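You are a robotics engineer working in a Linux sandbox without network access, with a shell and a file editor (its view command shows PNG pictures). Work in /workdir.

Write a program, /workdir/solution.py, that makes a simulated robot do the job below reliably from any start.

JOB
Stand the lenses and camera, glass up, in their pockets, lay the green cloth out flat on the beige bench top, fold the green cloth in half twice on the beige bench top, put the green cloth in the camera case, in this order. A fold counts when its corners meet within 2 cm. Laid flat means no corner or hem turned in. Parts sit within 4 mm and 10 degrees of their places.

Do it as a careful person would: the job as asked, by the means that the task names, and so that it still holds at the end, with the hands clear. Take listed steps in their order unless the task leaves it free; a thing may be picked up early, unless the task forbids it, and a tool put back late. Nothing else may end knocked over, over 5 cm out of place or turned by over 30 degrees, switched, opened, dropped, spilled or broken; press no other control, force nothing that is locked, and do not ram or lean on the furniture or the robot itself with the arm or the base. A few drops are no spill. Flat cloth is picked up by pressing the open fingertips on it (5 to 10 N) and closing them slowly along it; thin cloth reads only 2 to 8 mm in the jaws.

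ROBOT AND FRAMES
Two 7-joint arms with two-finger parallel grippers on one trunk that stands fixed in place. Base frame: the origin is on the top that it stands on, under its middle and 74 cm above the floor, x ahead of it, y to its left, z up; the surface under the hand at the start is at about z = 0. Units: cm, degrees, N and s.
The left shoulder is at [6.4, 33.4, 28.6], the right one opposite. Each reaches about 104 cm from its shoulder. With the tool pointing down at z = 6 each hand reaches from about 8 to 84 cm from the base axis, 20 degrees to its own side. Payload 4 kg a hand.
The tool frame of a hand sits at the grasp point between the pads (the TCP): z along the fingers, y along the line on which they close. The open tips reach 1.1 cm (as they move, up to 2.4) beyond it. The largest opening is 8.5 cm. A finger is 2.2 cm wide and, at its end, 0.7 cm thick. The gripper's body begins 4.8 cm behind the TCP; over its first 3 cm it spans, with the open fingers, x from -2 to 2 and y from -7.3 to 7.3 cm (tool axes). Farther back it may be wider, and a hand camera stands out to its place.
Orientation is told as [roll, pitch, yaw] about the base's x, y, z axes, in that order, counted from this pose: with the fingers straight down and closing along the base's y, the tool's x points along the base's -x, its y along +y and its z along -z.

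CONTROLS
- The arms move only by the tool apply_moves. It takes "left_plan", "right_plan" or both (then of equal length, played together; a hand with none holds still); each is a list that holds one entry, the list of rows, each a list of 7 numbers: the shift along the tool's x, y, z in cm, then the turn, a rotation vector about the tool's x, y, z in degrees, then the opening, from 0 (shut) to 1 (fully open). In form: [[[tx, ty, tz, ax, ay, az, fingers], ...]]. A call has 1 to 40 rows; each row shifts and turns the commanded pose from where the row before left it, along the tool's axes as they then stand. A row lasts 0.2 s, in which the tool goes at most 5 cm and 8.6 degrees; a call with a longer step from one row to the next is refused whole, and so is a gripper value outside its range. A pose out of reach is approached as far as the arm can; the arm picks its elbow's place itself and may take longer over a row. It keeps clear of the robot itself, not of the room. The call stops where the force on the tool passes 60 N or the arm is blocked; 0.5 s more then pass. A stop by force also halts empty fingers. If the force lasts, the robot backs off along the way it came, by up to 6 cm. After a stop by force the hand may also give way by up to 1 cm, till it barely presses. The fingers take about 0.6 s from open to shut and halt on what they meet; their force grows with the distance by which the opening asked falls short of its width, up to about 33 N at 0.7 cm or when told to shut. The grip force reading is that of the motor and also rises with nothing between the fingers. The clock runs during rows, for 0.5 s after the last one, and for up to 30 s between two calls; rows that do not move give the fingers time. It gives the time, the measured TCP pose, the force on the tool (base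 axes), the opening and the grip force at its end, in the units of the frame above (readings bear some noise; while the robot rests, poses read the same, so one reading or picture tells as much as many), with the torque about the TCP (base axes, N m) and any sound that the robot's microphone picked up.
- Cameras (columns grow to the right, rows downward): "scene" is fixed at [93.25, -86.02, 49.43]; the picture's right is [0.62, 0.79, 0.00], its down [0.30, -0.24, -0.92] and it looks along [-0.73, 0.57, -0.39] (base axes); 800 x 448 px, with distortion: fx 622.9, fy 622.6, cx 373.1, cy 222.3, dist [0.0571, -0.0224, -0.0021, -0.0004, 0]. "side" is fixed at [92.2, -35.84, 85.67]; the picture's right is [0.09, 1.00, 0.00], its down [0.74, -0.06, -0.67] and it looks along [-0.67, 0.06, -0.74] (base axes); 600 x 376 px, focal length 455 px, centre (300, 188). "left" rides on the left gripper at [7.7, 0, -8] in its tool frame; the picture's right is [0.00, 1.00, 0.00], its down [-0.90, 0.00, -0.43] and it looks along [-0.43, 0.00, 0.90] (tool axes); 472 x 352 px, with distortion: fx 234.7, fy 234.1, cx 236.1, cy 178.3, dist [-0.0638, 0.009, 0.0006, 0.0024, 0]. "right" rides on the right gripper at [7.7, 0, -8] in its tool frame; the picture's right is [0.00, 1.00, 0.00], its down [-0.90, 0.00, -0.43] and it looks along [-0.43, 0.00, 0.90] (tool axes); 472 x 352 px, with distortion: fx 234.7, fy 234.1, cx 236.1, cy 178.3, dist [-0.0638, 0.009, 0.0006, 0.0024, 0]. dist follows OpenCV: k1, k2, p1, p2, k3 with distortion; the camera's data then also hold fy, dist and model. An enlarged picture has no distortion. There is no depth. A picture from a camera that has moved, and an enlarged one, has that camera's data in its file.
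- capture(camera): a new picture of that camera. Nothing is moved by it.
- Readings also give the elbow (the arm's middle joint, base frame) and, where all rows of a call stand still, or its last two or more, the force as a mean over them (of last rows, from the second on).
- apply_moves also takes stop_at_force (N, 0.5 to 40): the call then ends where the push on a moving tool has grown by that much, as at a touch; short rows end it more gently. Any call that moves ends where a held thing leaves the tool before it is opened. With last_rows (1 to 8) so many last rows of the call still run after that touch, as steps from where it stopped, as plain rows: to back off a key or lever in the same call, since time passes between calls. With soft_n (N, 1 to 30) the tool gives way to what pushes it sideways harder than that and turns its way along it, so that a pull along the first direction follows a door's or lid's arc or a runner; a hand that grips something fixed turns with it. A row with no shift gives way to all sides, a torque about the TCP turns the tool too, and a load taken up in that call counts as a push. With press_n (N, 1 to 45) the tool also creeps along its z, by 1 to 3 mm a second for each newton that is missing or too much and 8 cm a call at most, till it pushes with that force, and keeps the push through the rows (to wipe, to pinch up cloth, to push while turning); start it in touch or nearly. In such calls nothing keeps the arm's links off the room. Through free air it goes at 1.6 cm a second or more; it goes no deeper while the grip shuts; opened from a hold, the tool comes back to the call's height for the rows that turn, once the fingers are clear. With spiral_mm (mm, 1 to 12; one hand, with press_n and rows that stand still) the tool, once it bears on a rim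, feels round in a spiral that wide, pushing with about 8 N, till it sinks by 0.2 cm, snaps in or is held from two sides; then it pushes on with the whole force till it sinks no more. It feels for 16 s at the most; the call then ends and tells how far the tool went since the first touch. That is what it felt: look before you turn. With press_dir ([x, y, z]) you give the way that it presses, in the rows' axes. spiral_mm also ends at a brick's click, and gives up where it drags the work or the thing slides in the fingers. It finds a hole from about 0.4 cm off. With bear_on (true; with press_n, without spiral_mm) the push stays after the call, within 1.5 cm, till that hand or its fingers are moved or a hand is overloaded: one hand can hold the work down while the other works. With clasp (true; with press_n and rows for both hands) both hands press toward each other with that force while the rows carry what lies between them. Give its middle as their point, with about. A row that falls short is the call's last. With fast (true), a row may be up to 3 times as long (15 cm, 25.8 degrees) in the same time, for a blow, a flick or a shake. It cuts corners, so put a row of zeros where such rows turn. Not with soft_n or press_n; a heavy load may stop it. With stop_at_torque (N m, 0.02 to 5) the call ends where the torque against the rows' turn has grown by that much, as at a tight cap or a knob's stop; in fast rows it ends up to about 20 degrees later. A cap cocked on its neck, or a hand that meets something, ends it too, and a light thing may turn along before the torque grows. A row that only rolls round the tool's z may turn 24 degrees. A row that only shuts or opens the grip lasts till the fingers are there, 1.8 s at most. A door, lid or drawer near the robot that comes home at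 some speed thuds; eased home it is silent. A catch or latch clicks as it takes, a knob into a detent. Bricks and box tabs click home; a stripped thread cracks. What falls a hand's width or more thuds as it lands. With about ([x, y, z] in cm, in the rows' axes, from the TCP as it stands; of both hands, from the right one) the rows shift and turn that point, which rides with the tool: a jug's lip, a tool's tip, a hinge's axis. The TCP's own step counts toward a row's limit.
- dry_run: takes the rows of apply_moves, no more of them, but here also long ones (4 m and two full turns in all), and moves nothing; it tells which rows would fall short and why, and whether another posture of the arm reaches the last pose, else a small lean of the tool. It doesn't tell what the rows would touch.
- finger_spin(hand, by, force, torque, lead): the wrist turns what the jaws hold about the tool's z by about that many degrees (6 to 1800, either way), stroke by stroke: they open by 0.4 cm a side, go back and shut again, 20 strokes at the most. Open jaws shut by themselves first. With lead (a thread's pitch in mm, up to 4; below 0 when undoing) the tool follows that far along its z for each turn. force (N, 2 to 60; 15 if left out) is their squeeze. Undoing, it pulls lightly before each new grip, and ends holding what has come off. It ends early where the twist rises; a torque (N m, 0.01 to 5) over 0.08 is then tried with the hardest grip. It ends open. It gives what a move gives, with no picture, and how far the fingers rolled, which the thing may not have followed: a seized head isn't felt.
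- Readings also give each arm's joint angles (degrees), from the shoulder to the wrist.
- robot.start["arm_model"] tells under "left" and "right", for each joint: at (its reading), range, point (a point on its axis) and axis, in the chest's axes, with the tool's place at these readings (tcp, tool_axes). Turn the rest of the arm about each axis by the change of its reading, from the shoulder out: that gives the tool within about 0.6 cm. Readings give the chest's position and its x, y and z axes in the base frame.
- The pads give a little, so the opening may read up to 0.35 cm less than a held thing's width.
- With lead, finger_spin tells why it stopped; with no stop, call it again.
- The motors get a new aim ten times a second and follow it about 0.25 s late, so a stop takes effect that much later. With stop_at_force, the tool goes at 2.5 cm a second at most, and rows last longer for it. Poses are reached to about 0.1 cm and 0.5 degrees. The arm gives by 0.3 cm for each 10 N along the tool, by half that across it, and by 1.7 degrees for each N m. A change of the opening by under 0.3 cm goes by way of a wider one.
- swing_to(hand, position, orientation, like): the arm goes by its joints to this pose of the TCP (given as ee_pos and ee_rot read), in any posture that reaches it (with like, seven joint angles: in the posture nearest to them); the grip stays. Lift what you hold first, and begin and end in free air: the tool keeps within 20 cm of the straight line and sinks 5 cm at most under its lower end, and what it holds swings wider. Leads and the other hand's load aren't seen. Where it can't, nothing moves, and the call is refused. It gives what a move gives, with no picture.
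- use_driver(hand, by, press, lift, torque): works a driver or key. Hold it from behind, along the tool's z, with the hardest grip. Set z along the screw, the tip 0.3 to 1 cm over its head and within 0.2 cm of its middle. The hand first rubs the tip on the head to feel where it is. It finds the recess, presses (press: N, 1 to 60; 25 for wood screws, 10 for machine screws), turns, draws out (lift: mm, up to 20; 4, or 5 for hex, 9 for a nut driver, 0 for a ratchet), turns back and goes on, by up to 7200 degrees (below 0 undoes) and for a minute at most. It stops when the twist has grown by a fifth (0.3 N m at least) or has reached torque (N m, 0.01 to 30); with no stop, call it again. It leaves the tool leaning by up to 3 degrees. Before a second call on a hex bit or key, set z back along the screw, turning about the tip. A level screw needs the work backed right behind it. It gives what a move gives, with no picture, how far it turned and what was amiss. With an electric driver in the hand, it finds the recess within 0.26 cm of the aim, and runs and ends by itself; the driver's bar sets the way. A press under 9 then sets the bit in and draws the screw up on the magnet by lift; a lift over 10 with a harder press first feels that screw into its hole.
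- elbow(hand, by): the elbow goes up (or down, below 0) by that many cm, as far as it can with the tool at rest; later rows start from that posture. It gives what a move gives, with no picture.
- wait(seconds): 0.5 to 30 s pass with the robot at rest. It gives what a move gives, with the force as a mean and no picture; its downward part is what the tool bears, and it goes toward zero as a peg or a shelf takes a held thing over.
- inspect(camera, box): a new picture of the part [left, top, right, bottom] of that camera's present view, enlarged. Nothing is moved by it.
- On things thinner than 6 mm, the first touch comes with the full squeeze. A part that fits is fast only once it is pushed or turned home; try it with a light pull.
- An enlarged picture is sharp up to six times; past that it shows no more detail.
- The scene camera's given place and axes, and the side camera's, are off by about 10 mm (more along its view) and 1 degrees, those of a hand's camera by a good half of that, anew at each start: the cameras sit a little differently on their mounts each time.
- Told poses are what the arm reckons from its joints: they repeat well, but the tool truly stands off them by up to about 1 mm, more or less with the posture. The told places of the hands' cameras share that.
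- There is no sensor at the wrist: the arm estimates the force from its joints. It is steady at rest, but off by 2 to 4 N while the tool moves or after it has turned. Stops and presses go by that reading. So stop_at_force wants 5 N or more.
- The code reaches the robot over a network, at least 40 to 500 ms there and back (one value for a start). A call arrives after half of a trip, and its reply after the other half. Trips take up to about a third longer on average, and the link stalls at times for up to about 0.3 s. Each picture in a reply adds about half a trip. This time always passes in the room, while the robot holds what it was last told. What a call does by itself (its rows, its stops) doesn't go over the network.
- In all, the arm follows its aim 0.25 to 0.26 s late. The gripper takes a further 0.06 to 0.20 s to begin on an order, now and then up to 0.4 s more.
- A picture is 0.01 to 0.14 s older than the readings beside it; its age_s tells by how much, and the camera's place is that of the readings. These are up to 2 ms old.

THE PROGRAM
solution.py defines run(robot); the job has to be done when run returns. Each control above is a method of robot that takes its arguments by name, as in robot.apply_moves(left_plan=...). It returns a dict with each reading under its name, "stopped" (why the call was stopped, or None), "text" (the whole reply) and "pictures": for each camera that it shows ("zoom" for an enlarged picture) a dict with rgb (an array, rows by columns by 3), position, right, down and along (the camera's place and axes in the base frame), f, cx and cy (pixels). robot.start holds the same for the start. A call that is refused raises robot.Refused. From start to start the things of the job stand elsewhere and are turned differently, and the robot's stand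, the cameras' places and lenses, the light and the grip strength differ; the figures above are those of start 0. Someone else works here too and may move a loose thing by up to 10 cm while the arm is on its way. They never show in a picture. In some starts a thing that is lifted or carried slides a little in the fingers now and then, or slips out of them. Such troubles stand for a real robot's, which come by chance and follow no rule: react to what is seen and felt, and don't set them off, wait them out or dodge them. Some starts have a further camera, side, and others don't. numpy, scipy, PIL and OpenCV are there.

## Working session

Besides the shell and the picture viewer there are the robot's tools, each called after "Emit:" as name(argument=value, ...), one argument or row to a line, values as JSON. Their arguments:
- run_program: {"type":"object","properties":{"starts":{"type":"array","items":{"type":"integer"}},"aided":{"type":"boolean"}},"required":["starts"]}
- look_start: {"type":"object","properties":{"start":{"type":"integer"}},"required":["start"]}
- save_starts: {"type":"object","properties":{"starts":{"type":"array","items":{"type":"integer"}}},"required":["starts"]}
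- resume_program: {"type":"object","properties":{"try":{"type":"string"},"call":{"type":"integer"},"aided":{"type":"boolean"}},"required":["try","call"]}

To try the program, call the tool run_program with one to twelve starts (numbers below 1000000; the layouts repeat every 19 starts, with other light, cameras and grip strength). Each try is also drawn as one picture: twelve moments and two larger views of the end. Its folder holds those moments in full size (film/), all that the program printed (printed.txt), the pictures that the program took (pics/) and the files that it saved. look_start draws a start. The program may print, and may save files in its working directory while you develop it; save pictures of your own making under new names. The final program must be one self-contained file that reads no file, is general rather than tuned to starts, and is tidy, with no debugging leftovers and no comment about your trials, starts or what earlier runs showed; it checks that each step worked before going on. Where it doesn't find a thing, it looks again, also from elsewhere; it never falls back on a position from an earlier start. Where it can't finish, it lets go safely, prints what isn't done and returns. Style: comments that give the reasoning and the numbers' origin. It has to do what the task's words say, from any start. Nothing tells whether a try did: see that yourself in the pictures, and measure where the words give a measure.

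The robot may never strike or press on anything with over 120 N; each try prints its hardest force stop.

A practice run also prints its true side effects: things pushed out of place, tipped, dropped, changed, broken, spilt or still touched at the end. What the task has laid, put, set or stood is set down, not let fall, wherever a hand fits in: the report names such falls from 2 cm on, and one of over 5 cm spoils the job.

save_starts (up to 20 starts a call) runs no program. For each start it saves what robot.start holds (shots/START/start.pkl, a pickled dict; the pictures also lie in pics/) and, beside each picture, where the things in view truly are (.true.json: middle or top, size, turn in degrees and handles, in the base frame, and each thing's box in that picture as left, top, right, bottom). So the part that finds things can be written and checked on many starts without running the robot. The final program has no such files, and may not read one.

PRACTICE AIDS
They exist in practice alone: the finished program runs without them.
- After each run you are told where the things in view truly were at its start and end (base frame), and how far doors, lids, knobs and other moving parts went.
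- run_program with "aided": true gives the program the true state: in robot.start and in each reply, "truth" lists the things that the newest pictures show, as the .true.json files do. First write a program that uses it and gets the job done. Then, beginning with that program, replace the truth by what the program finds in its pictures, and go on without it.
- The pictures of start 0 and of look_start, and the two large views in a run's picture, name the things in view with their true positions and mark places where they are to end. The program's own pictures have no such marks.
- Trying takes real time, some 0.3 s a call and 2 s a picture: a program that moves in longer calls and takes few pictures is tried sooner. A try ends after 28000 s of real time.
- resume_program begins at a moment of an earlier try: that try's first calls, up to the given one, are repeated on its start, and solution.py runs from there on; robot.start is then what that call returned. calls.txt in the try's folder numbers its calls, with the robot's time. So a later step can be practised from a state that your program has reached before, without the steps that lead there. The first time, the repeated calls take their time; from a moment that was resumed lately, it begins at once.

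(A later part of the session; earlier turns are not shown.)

```bash
cd /workdir; wc -l src/*.py; ls dev
```

```text
   413 src/a_rig.py
   210 src/b_case.py
   254 src/c_parts.py
   120 src/d_clothsee.py
   195 src/e_scene.py
   258 src/f_stow.py
   156 src/g_pinch.py
   306 src/h_cloth.py
    36 src/i_main.py
  1948 total
b.sh
base0.py
c1.pkl
c1.py
c2.py
c3.py
c4.py
c5.py
c6.py
c7.py
cal6.pkl
cam.py
dv.py
exp1.py
exp10.py
exp2.py
exp3.py
exp4.py
exp5.py
exp6.py
exp7.py
exp8.py
exp9.py
h_cloth_011.py
hook.py
keys.sh
m.png
m2.png
mock.py
mont.py
p0.py
p1.py
p2.py
p3.py
parts6.pkl
q1.py
q2.py
q3.py
q4.py
res.py
resbase.py
restab.py
scene0.png
scene1.png
side0.png
side1.png
src_017
sum.py
t.py
t1.py
t2.py
t3.py
t4.py
t5.py
t6.py
t7.py
t8.py
t9.py
u1.py
u10.py
u11.py
u12.py
u13.py
u14.py
u2.py
u3.py
u4.py
u5.py
u6.py
u7.py
u8.py
u9.py
```

```bash
cd /workdir; cat src/a_rig.py
```

```text
import collections
import functools
import itertools

import cv2
import numpy as np
from scipy import ndimage
from scipy.spatial.transform import Rotation

HANDS = ("left", "right")
SIDE = {"left": 1.0, "right": -1.0}
OTHER = {"left": "right", "right": "left"}
UP = np.array([0.0, 0.0, 1.0])
DOWN = np.diag([-1.0, 1.0, -1.0])  # the tool's axes at roll = pitch = yaw = 0


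class Trouble(Exception):
    """A step did not work; whoever catches it looks again and retries."""


# ---------------------------------------------------------------- geometry

def unit(v):
    v = np.asarray(v, float)
    return v / np.maximum(np.linalg.norm(v, axis=-1, keepdims=True), 1e-9)


def length(v):
    return np.linalg.norm(v, axis=-1)


def at_height(p, z):
    return np.array([p[0], p[1], z], float)


def heading(degrees):
    return np.array([np.cos(np.radians(degrees)), np.sin(np.radians(degrees)), 0.0])


def bearing(v):
    return float(np.degrees(np.arctan2(v[1], v[0])))


def wrap(degrees):
    return (degrees + 180.0) % 360.0 - 180.0


def turn(axis, degrees):
    return cv2.Rodrigues(unit(axis) * np.radians(degrees))[0]


def turn_between(a, b):
    """Rotation vector (degrees, in a's axes) that takes the axes a to the axes b."""
    return Rotation.from_matrix(a.T @ b).as_rotvec(degrees=True)


def tool_axes(yaw, lean=0.0, toward=0.0):
    """Fingers down at that yaw, then leant so that they point toward a bearing."""
    return turn(heading(toward - 90), lean) @ turn(UP, yaw) @ DOWN


def lean_and_yaw(axes):
    """Undoes tool_axes: the lean as a rotation vector, and the yaw, in degrees."""
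    lean = unit(np.cross(-UP, axes[:, 2])) * np.degrees(np.arccos(np.clip(-axes[2, 2], -1, 1)))
    return lean, bearing(-(turn(lean, -length(lean)) @ axes)[:, 0])


# ---------------------------------------------------------------- the arms

# From arm_model: shoulder to elbow, elbow to wrist, wrist to TCP.
UPPER_ARM, FOREARM, WRIST = 42.1, 31.4, 30.95


def shoulder(hand):
    return np.array([6.0, 33.0 * SIDE[hand], 28.6])


def posture(hand, p, axes):
    """Joint angles for a tool pose with the elbow straight up, or None if out of reach."""
    d = p - WRIST * axes[:, 2] - shoulder(hand)
    cos_elbow = (d @ d - UPPER_ARM ** 2 - FOREARM ** 2) / (2 * UPPER_ARM * FOREARM)
    if abs(cos_elbow) > 1:
        return None
    elbow = np.arccos(cos_elbow)
    swing = np.arctan2(d[1], d[0])
    lift = np.arctan2(np.hypot(d[0], d[1]), d[2]) - np.arctan2(
        FOREARM * np.sin(elbow), UPPER_ARM + FOREARM * cos_elbow)
    ca, sa, cb, sb = np.cos(swing), np.sin(swing), np.cos(lift + elbow), np.sin(lift + elbow)
    m = np.array([[ca * cb, sa * cb, -sb], [-sa, ca, 0], [ca * sb, sa * sb, cb]]) @ axes
    s = SIDE[hand]
    return np.degrees([-s * swing, lift, 0.0, elbow, s * np.arctan2(m[1, 2], m[0, 2]),
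                       np.arccos(np.clip(m[2, 2], -1, 1)), s * np.arctan2(-m[2, 1], m[2, 0])])


def easy_yaw(hand, p):
    """The yaw that leaves the last joint in the middle of its range."""
    return bearing(np.asarray(p, float) - shoulder(hand)) + 180.0


def strain(hand, p, axes, bent_back=False):
    """Under 1 the pose is comfortable. Beyond, a joint nears its end, and the arm answers
    that by throwing its elbow out, as far as the walls behind and beside the bench. The wrist is
    bent_back if the tool got there by tipping outward in the arm's own plane."""
    q = posture(hand, p, axes)
    if q is None:
        return 9.0
    if bent_back:
        q[4:] = 0, 61, 0  # as good as mid-range
    # Two arms' radii and the camera on the wrist want 19 cm from the other arm's column.
    gap = min(length((at - shoulder(OTHER[hand]))[:2]) for at in (p - WRIST * axes[:, 2],
                                                                  p - WRIST / 2 * axes[:, 2]))
    return max(abs(q[0]) / 95, (45 - q[1]) / 50, abs(q[3] - 80) / 58, abs(q[4]) / 110,
               abs(q[5] - 61) / 49, abs(q[6]) / 122, 1 + (19 - gap) / 20)


def between(hand, start, end, shares):
    """Poses on the straight way between two, turning the way round the last joint allows."""
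    leans, yaws = [], []
    for p, axes in (start[:2], end[:2]):
        lean, yaw = lean_and_yaw(axes)
        middle = easy_yaw(hand, p - WRIST * axes[:, 2])
        leans.append(lean)
        yaws.append(middle + wrap(yaw - middle))
    poses = []
    for share in shares:
        lean = leans[0] + share * (leans[1] - leans[0])
        yaw = yaws[0] + share * (yaws[1] - yaws[0])
        poses.append((start[0] + share * (end[0] - start[0]),
                      turn(lean, length(lean)) @ turn(UP, yaw) @ DOWN))
    return poses


def tip_reach(opening):
    """How far the tips stand beyond the TCP: they swing on 5.7 cm links, from 1.1 to 2.4 cm."""
    return np.sqrt(5.7 ** 2 - (opening / 2 - 0.55) ** 2) - 3.27


def easy_pose(hand, tip, wanted, toward=None):
    """The pose with the shut fingertips at tip, leant from the wanted axes as little as
    comfortable reach allows: toward that bearing or back, else in the arm's own plane."""
    if toward is None:
        toward = bearing(tip - shoulder(hand))
    best = None
    for lean in np.arange(-55, 56, 2.5):
        axes = turn(heading(toward - 90), lean) @ wanted
        p = tip - tip_reach(0) * axes[:, 2]
        cost = max(strain(hand, p, axes), 0.92) + abs(lean) / 400
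        if best is None or cost < best[0]:
            best = cost, p, axes
    return best[1:]


@functools.lru_cache(None)
def hand_skin(opening):
    """Points on the pads, the fingers' backs and the balls of hand_balls, in the tool's axes."""
    middles, radii = hand_balls(np.zeros(3), np.eye(3), opening)
    spokes = unit(np.array(list(np.ndindex(3, 3, 3))) - 1)
    fingers = [(x * wide, s * (opening / 2 + out), tip_reach(opening) - back - more)
               for wide, out, back in ((1.1, 0, 0), (1.1, 0.75, 0), (0.8, 1.5, 0.8))
               for x in (-1, 0, 1) for s in (-1, 1) for more in (0, 1.5, 3)]
    return np.vstack([fingers, *(middles[:, None] + radii[:, None, None] * spokes)])


def hand_balls(p, axes, opening):
    """Middles and radii of balls that cover the hand behind its pads: links, knuckles, camera,
    the two boxes on the wrist, the body and the wrist joint."""
    balls = np.array([ball for s in (-1, 1) for ball in (
        (0, s * (opening / 2 + 1.3), tip_reach(opening) - 5.4, 1.9), (0, s * 5.2, -7.0, 2.1),
        (6.5, s * 3.0, -15.0, 2.3))] + [
        (8.2, 0, -9.3, 2.3), (-4.8, 0, -11.0, 2.2), (0, 0, -10.0, 4.0), (0, 0, -16.0, 4.3),
        (0, 0, -23.0, 4.5), (0, 0, -WRIST, 6.0)])
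    return p + balls[:, :3] @ axes.T, balls[:, 3]


def arm_balls(hand, p, axes, opening):
    """hand_balls and more of them along the arm. The robot keeps its links' axes 11 cm apart."""
    middles, radii = hand_balls(p, axes, opening)
    q = posture(hand, p, axes)
    if q is None:
        return middles, radii
    elbow = shoulder(hand) + UPPER_ARM * turn(heading(90 - SIDE[hand] * q[0]), q[1]) @ UP
    links = np.vstack([np.linspace(shoulder(hand), elbow, 10), np.linspace(elbow, middles[-1], 7)])
    return np.vstack([middles, links]), np.r_[radii, np.full(len(links), 5.5)]


# ---------------------------------------------------------------- pictures

# A hand camera's place, and its right, down and along as columns, in the tool's axes.
CAMERA_PLACE = np.array([7.7, 0.0, -8.0])
CAMERA_AXES = turn([0, 1, 0], -25.45) @ turn(UP, 90)


class View:
    """A hand camera's picture. mount is that camera's error (shift in cm, turn in degrees, both
    in its own axes); all its views share the array, so calibrating corrects the older ones too."""

    def __init__(self, picture, mount, tool, opening):
        self.tool, self.opening = tool, opening
        self.rgb = np.ascontiguousarray(picture["rgb"])
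        # For ratios of brightness; the 12 drowns the grain in the dark.
        self.smooth = cv2.GaussianBlur(self.rgb.astype(np.float32), (0, 0), 0.7) + 12
        self.mount = mount
        # Counted from the told pose of the tool, so that its error cancels when the tool goes there.
        self.told_eye = tool[0] + tool[1] @ CAMERA_PLACE
        self.told_axes = tool[1] @ CAMERA_AXES
        self.focal = np.array([picture["f"], picture.get("fy", picture["f"])], float)
        self.centre = np.array([picture["cx"], picture["cy"]]) - 0.5  # to count from a pixel's middle
        self.dist = np.array(picture.get("dist", np.zeros(5)), float)
        self.size = np.array(self.rgb.shape[1::-1])

    @property
    def eye(self):
        return self.told_eye + self.told_axes @ self.mount[:3]

    @property
    def axes(self):
        return self.told_axes @ turn(self.mount[3:], length(self.mount[3:]))

    def pixels(self, points):
        local = (np.asarray(points, float) - self.eye) @ self.axes
        xy = local[..., :2] / np.maximum(local[..., 2:], 1e-3)
        if self.dist.any():
            k1, k2, p1, p2, _ = self.dist
            x, y = xy[..., 0], xy[..., 1]
            r = np.minimum(x * x + y * y, 2.5)  # the polynomial folds back outside the picture
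            gain = 1 + k1 * r + k2 * r * r
            xy = np.stack([x * gain + 2 * p1 * x * y + p2 * (r + 2 * x * x),
                           y * gain + 2 * p2 * x * y + p1 * (r + 2 * y * y)], axis=-1)
        return xy * self.focal + self.centre

    def rays(self, pixels):
        xy = (np.asarray(pixels, float).reshape(-1, 1, 2) - self.centre) / self.focal
        xy = cv2.undistortPoints(xy, np.eye(3), self.dist).reshape(-1, 2)
        return unit(np.c_[xy, np.ones(len(xy))] @ self.axes.T)

    def on_plane(self, pixels, z):
        rays = self.rays(pixels)
        return self.eye + rays * ((z - self.eye[2]) / rays[:, 2:])

    def inside(self, pixels):
        return np.all((pixels >= 0) & (pixels <= self.size - 1), axis=-1)

    def bench_colour(self):
        """The colour of the pale things in the picture, mostly bench; it tells the colour cast."""
        total = self.smooth.sum(axis=2)
        pale = (np.ptp(self.smooth, axis=2) < 0.085 * total) & (total > np.percentile(total, 60))
        return np.median(self.smooth[pale], axis=0) if pale.sum() > 500 else np.full(3, total.mean() / 2.5)

    def cover(self, bodies):
        """A mask of the pixels that these convex bodies, each given by points, cover."""
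        mask = np.zeros(self.rgb.shape[:2], np.uint8)
        for points in bodies:
            hull = cv2.convexHull(np.clip(self.pixels(points), -2e4, 2e4).round().astype(np.int32))
            cv2.fillConvexPoly(mask, hull, 1)
        return mask

    def fingers(self):
        """A mask of the hand's own pads and links, with 0.1 cm to spare."""
        p, axes = self.tool
        gap, tip = self.opening / 2, tip_reach(self.opening) - 0.28  # as the pads show in pictures
        return self.cover(p + box_points(middle, half) @ axes.T for s in (-1, 1) for middle, half in (
            ((0, s * (gap + 0.4), tip - 1.9), (1.2, 0.5, 2.0)),
            ((0, s * (gap + 1.1), tip - 2.6), (0.9, 0.6, 2.2)),
            ((0, s * (gap + 1.6), tip - 6.2), (2.0, 1.8, 2.4))))

    def pad_outline(self):
        """Points and tangents on the three edges of each pad that stand against the background."""
        p, axes = self.tool
        gap, tip = self.opening / 2, tip_reach(self.opening) - 0.28
        edges = np.array([[(1.1, gap + 0.55, tip), (1.1, gap + 0.15, tip)],
                          [(0.55, gap - 0.04, tip), (-0.65, gap - 0.04, tip)],
                          [(-1.1, gap + 0.03, tip - 0.9), (-1.1, gap + 0.03, tip - 3.0)]])
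        points = [np.linspace(a, b, 10) for s in (-1, 1) for a, b in edges * (1, s, 1)]
        tangents = [-s * unit(b - a) for s in (-1, 1) for a, b in edges * (1, s, 1)]
        return p + np.vstack(points) @ axes.T, np.repeat(tangents, 10, axis=0) @ axes.T


# ---------------------------------------------------------------- the robot

FULL_OPENING = 8.5
ROW_SECONDS = 0.2


class Rig:
    """Moves in the base frame and pictures, on top of the robot's own calls."""

    def __init__(self, robot):
        self.robot = robot
        self.state = dict(robot.start)
        self.opening = {hand: min(self.width(hand), FULL_OPENING) for hand in HANDS}
        self.mount = {hand: np.zeros(6) for hand in HANDS}
        self.first_view = {hand: View(robot.start["pictures"][hand], self.mount[hand],
                                      self.pose(hand), self.width(hand)) for hand in HANDS}

    def call(self, name, **arguments):
        try:
            reply = getattr(self.robot, name)(**arguments)
        except self.robot.Refused as refusal:
            raise Trouble(f"{name} was refused: {refusal}") from None
        self.state.update(reply)
        return reply

    def pose(self, hand):
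        told = Rotation.from_euler("xyz", self.state[hand + "_ee_rot"], degrees=True)
        return np.array(self.state[hand + "_ee_pos"], float), told.as_matrix() @ DOWN

    def width(self, hand):
        return float(self.state[hand + "_width"])

    def squeeze(self, hand):
        return float(self.state[hand + "_gripper_force"])

    def force(self, hand):
        return np.array(self.state[hand + "_force"], float)

    def move(self, paths, speed=20.0, rest=0, **options):
        """Takes each hand named in paths through its list of (position, axes) or (position, axes,
        opening in cm), the hands in step, at up to speed cm/s. Tells why it stopped, or None."""
        now = {hand: (*self.pose(hand), self.opening[hand]) for hand in paths}
        rows = {hand: [] for hand in paths}
        for goals in zip(*paths.values()):
            goals = {hand: (*goal, now[hand][2])[:3] for hand, goal in zip(paths, goals)}
            count = 1
            for hand, goal in goals.items():
                way = between(hand, now[hand], goal, np.linspace(0, 1, 5))
                degrees = 4 * max(length(turn_between(a[1], b[1])) for a, b in zip(way, way[1:]))
                count = max(count, degrees / 8.0,  # a row may turn 8.6 degrees
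                            length(goal[0] - now[hand][0]) / (speed * ROW_SECONDS),
                            abs(goal[2] - now[hand][2]) / (speed * ROW_SECONDS))
            count = int(np.ceil(count))
            shares = np.arange(1, count + 1) / count
            for hand, goal in goals.items():
                p, axes, opening = now[hand]
                for share, (next_p, next_axes) in zip(shares, between(hand, now[hand], goal, shares)):
                    fingers = np.clip((opening + share * (goal[2] - opening)) / FULL_OPENING, 0, 1)
                    row = [*(axes.T @ (next_p - p)), *turn_between(axes, next_axes), fingers]
                    rows[hand].append([float(value) for value in row])
                    p, axes = next_p, next_axes
                now[hand] = goal
        for hand in paths:
            rows[hand] += [[0.0] * 6 + rows[hand][-1][6:]] * rest
            self.opening[hand] = now[hand][2]
        for first in range(0, len(rows[hand]), 40):
            plans = {hand + "_plan": [rows[hand][first:first + 40]] for hand in paths}
            stopped = self.call("apply_moves", **plans, **options)["stopped"]
            if stopped:
                return stopped
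        return None

    def glide(self, paths, **options):
        """A move on which nothing should be met or lost."""
        stopped = self.move(paths, **options)
        if stopped:
            raise Trouble(stopped)
        for hand, path in paths.items():  # the robot holds an arm back from the other without a word
            p, axes = self.pose(hand)
            if length(p - path[-1][0]) > 1.0 or length(turn_between(axes, path[-1][1])) > 5:
                raise Trouble(f"the {hand} hand fell short of its aim")

    def swing(self, hand, p, axes):
        angles = Rotation.from_matrix(axes @ DOWN).as_euler("xyz", degrees=True)
        self.call("swing_to", hand=hand, position=p.tolist(), orientation=angles.tolist(),
                  like=posture(hand, p, axes).tolist())

    def raise_elbow(self, hand):
        """Rows let the elbow drift sideways, toward the walls; this puts it back on top."""
        q = posture(hand, *self.pose(hand))
        if q is not None:
            top = shoulder(hand)[2] + UPPER_ARM * np.cos(np.radians(q[1]))
            sag = top - self.state[hand + "_elbow"][2]
            if sag > 1.0:
                self.call("elbow", hand=hand, by=float(sag + 1.0))

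    def look(self, hand, points=None):
        """A picture from that hand: the whole, or enlarged on these points."""
        p, axes = self.pose(hand)
        if points is None:
            picture = self.call("capture", camera=hand)["pictures"][hand]
        else:
            # The camera rides on the tool, so its first picture tells where a point of the
            # tool's frame shows.
            first = self.first_view[hand]
            pixels = first.pixels((np.asarray(points) - p) @ axes @ first.tool[1].T + first.tool[0])
            half = np.clip((np.ptp(pixels, axis=0) / first.size).max(), 1 / 6, 1) * first.size / 2
            middle = np.clip((pixels.min(axis=0) + pixels.max(axis=0)) / 2, half, first.size - half)
            box = [int(round(v)) for v in (*(middle - half), *(middle + half))]
            picture = self.call("inspect", camera=hand, box=box)["pictures"]["zoom"]
        return View(picture, self.mount[hand], (p, axes), self.width(hand))


def viewpoint(hand, target, distance, slant=0.0, toward=0.0, twist=0.0):
    """A comfortable tool pose whose camera sees target from that distance, as nearly as may be
    along a line slanted toward a bearing and with the last joint twisted that far."""
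    best = None
    wanted = tool_axes(0, slant, toward)[:, 2]
    outward = heading(bearing(target - shoulder(hand)))
    for give in np.linspace(-0.9, 0.9, 13):
        sight = unit(wanted + give * outward)
        for less in (1.0, 0.7, 0.4, 0.0):
            axes = tool_axes(easy_yaw(hand, target - (distance + 20) * sight) + less * twist,
                             np.degrees(np.arccos(-sight[2])), bearing(sight))
            # The part of the picture above the fingers has its middle 18 degrees off the tool's z.
            axes = axes @ turn([0, 1, 0], 18)
            p = target - distance * sight - axes @ CAMERA_PLACE
            cost = 20 * max(strain(hand, p, axes) - 0.95, 0) + abs(give) + 0.5 * (1 - less)
            if best is None or cost < best[0]:
                best = cost, p, axes
    return best[1:]


def box_points(middle, half):
    signs = np.array([[x, y, z] for x in (-1, 1) for y in (-1, 1) for z in (-1, 1)])
    return np.asarray(middle) + signs * half
```

```bash
cd /workdir; cat src/g_pinch.py
```

```text
# ---------------------------------------------------------------- holding the cloth

# The fingers come down opening cm apart on a line with the bearing way, and meet at spot. At an
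# edge the outer one is lower by drop, to reach the bench beside the cloth. route lists the places
# that they are to be carried through, each with the turn (degrees) that they have made by then.
Pinch = collections.namedtuple("Pinch", "spot way opening at_edge drop route")
HOVER = 5.0
# What the shut fingers read: 0.00 to 0.03 cm on nothing, up to 0.21 on two layers, 0.24 to 0.32 on
# four, and about 1 if the outer layer is wedged across them, which leaves the inner one loose.
ANY_LAYERS, FOUR_LAYERS = (0.04, FULL_OPENING), (0.225, 0.45)


def edge_pinch(place, inward, bite, route=(), drop=0.13):
    """One finger holds the cloth down, bite cm inside its edge; the other sweeps the edge up to it."""
    return Pinch(place + bite * heading(inward), inward, bite + 1.4, True, drop, route)


def ridge_pinch(spot, across, opening):
    """Both fingers stand on the cloth and push up a ridge between them."""
    return Pinch(spot, across, opening, False, 0.0, ())


def clearance(balls, others):
    return (length(balls[0][:, None] - others[0]) - balls[1][:, None] - others[1]).min()


class Fingers:
    """Pinches the cloth, carries it and lets it go."""

    def __init__(self, scene):
        self.scene, self.rig = scene, scene.rig

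    def tip(self, hand):
        p, axes = self.rig.pose(hand)
        return p + tip_reach(0) * axes[:, 2]

    def holds(self, hand, widths=ANY_LAYERS):
        rig = self.rig
        return rig.opening[hand] == 0 and widths[0] < rig.width(hand) < widths[1] and rig.squeeze(hand) > 1

    def poses(self, hand, pinch, relief):
        """Costs and poses for touching down, the cheapest first. The tool may only tilt about the
        line on which it closes, so that both fingers touch."""
        way = heading(pinch.way)
        middle = pinch.spot - pinch.at_edge * pinch.opening / 2 * way
        roll = turn(heading(pinch.way - 90), np.degrees(pinch.drop / pinch.opening))
        options = []
        for flip, tilt in itertools.product((90, -90), range(-48, 49, 4)):
            axes = roll @ turn(way, tilt) @ tool_axes(pinch.way + flip)
            p = middle - axes @ (-np.clip(5 * axes[2, 0], -0.7, 0.7), 0, tip_reach(pinch.opening))
            p[2] = self.scene.case.height(middle) - axes[2, 2] * tip_reach(pinch.opening) + 1.1 * abs(axes[2, 0])
            load = max(strain(hand, p + up * UP, axes) for up in (0, HOVER))
            later = 0
            for place, turned in pinch.route if load < 1.3 else ():
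                pose = easy_pose(hand, place, turn(UP, turned) @ axes, pinch.way + turned)
                later = max(later, strain(hand, *pose))
                # A last joint that has to go the long way round would wring the cloth.
                if later < 2 and abs(posture(hand, *pose)[6] - posture(hand, p, axes)[6]) > 180:
                    later = 3
            points = posed(hand_skin(round(pinch.opening, 1)), (p, axes))
            blocked = relief.room(points, 0.4) < -0.3 or relief.cramped(points)
            cost = 300 * max(load - 0.97, 0) + 150 * max(later - 0.97, 0) + 2 * load + tilt ** 2 / 40 + 200 * blocked
            options.append((cost, (p, axes)))
        return sorted(options, key=lambda option: option[0])

    def plan(self, pinches):
        """The cost of these pinches, and poses for them that keep the two hands apart."""
        rig, relief = self.rig, self.scene.relief()
        options = []
        for hand in HANDS:
            if hand in pinches:
                pinch = pinches[hand]
                follow = pinch.at_edge * pinch.opening / 2 * heading(pinch.way)
                options.append([(cost, (p, axes), arm_balls(hand, p + follow, axes, pinch.opening))
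                                for cost, (p, axes) in self.poses(hand, pinch, relief)[:36]])
            else:
                options.append([(0, rig.pose(hand), arm_balls(hand, *rig.pose(hand), rig.width(hand)))])
        cost, left, right = min(((left[0] + right[0] + 20 * max(3 - clearance(left[2], right[2]), 0), left[1], right[1])
                                 for left, right in itertools.product(*options)), key=lambda pair: pair[0])
        return cost, {"left": left, "right": right}

    def take(self, outline, pinches, widths=ANY_LAYERS):
        """Pinches the cloth with each hand named, after a close look from each. A hand whose
        fingers don't read between these widths tries again."""
        rig = self.rig
        cost, poses = self.plan(pinches)
        print("take", pinches, cost, [lean_and_yaw(poses[hand][1]) for hand in pinches])
        if cost > 70 * len(pinches):
            raise Trouble("the cloth can't be reached there")
        for hand in sorted(pinches, reverse=True):
            p, axes = poses[hand]
            self.scene.travel(hand, (p + HOVER * UP, axes), round(pinches[hand].opening, 1))
            poses[hand] = p + outline.shift_in(rig.look(hand), pinches[hand].spot), axes
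        to_do = dict(pinches)
        for roll in (3, -3, 3, -3):
            self.pinch(to_do, poses)
            to_do = {hand: pinch for hand, pinch in to_do.items() if not self.holds(hand, widths)}
            if not to_do:
                return
            for hand, pinch in to_do.items():
                p, axes = poses[hand]
                if pinch.at_edge:  # deeper, and by turns harder on the bench and on the cloth
                    poses[hand] = p + 0.5 * heading(pinch.way), turn(heading(pinch.way - 90), roll) @ axes
                elif self.holds(hand):  # the ridge stands, and is made a little higher
                    poses[hand], to_do[hand] = raised(rig.pose(hand), -0.7), pinch._replace(opening=3.0)
        if not all(map(self.holds, pinches)):
            raise Trouble("the fingers get no hold of the cloth")

    def pinch(self, pinches, poses):
        """Touches down at these poses and closes the fingers along the bench; those of both hands at
        once, since the cloth follows the first to close."""
        rig = self.rig
        rig.glide({hand: [(*raised(poses[hand], up), pinch.opening) for up in (0.7 + 1.8 * pinch.at_edge, 0.7)]
                   for hand, pinch in pinches.items()}, speed=10, rest=1)
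        error = {hand: float(np.clip(rig.force(hand)[2], -2.5, 5)) for hand in pinches}  # nothing is touched yet
        down = {hand: (-poses[hand][1][2]).tolist() for hand in pinches}
        closed = {}
        for hand, pinch in pinches.items():
            rig.move({hand: [rig.pose(hand)]}, rest=5, press_n=error[hand] + 8, press_dir=down[hand])
            p, axes = rig.pose(hand)
            # The tool backs off as the closing tips advance, and at an edge it follows the outer finger.
            closed[hand] = [(p + pinch.at_edge * pinch.opening / 2 * heading(pinch.way)
                             - (tip_reach(0) - tip_reach(pinch.opening)) * axes[:, 2], axes, 0.0)]
        rig.move(closed, speed=3, rest=1, press_n=float(np.mean(list(error.values()))) + 8,
                 press_dir=unit(np.sum(list(down.values()), axis=0)).tolist())
        for hand, up in itertools.product(pinches, (0.15, 0.25, 0.25)):
            # Only a first touch under 0.6 cm comes with the full squeeze.
            if rig.squeeze(hand) < 14 or rig.width(hand) > FOUR_LAYERS[1] and up < 0.2:
                print("regrip", rig.width(hand), rig.squeeze(hand))
                rig.move({hand: [(*raised(rig.pose(hand), up), opening) for opening in (rig.width(hand) + 0.4, 0.0)]},
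                         rest=1)
        rig.move({hand: [raised(rig.pose(hand), 1.2)] for hand in pinches}, speed=3)
        for hand in pinches:
            print("pinch", hand, rig.width(hand), rig.squeeze(hand), self.tip(hand))

    def carry(self, ways, speed=15, **options):
        """Takes each hand named through its list of steps, each the arguments of easy_pose."""
        self.rig.glide({hand: [easy_pose(hand, np.array(tip, float), *more) for tip, *more in way]
                        for hand, way in ways.items()}, speed=speed, **options)
        if not all(map(self.holds, ways)):
            raise Trouble("the cloth has slipped out")

    def release(self, hands, onward, smooth=False):
        """Opens the fingers and goes on by onward, which tips the pinched end over and outward.
        With smooth, the trailing finger goes as far again, low enough to stroke it flat."""
        rig = self.rig
        rig.move({hand: [(*rig.pose(hand), 4.0)] for hand in hands}, speed=10, rest=1)
        ways = {}
        for hand in hands:
            steps = ((1, -0.5), (1.4, -1), (2, -1), (2, 9)) if smooth else ((1, 0.3), (1, 9))
            ways[hand] = [easy_pose(hand, self.tip(hand) + far * onward + up * UP, rig.pose(hand)[1])
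                          for far, up in steps]
            ways[hand][1:-1] = [raised(pose, 0.2 - posed(hand_skin(4.0), pose)[:, 2].min()) for pose in ways[hand][1:-1]]
        rig.move(ways, speed=12)
```

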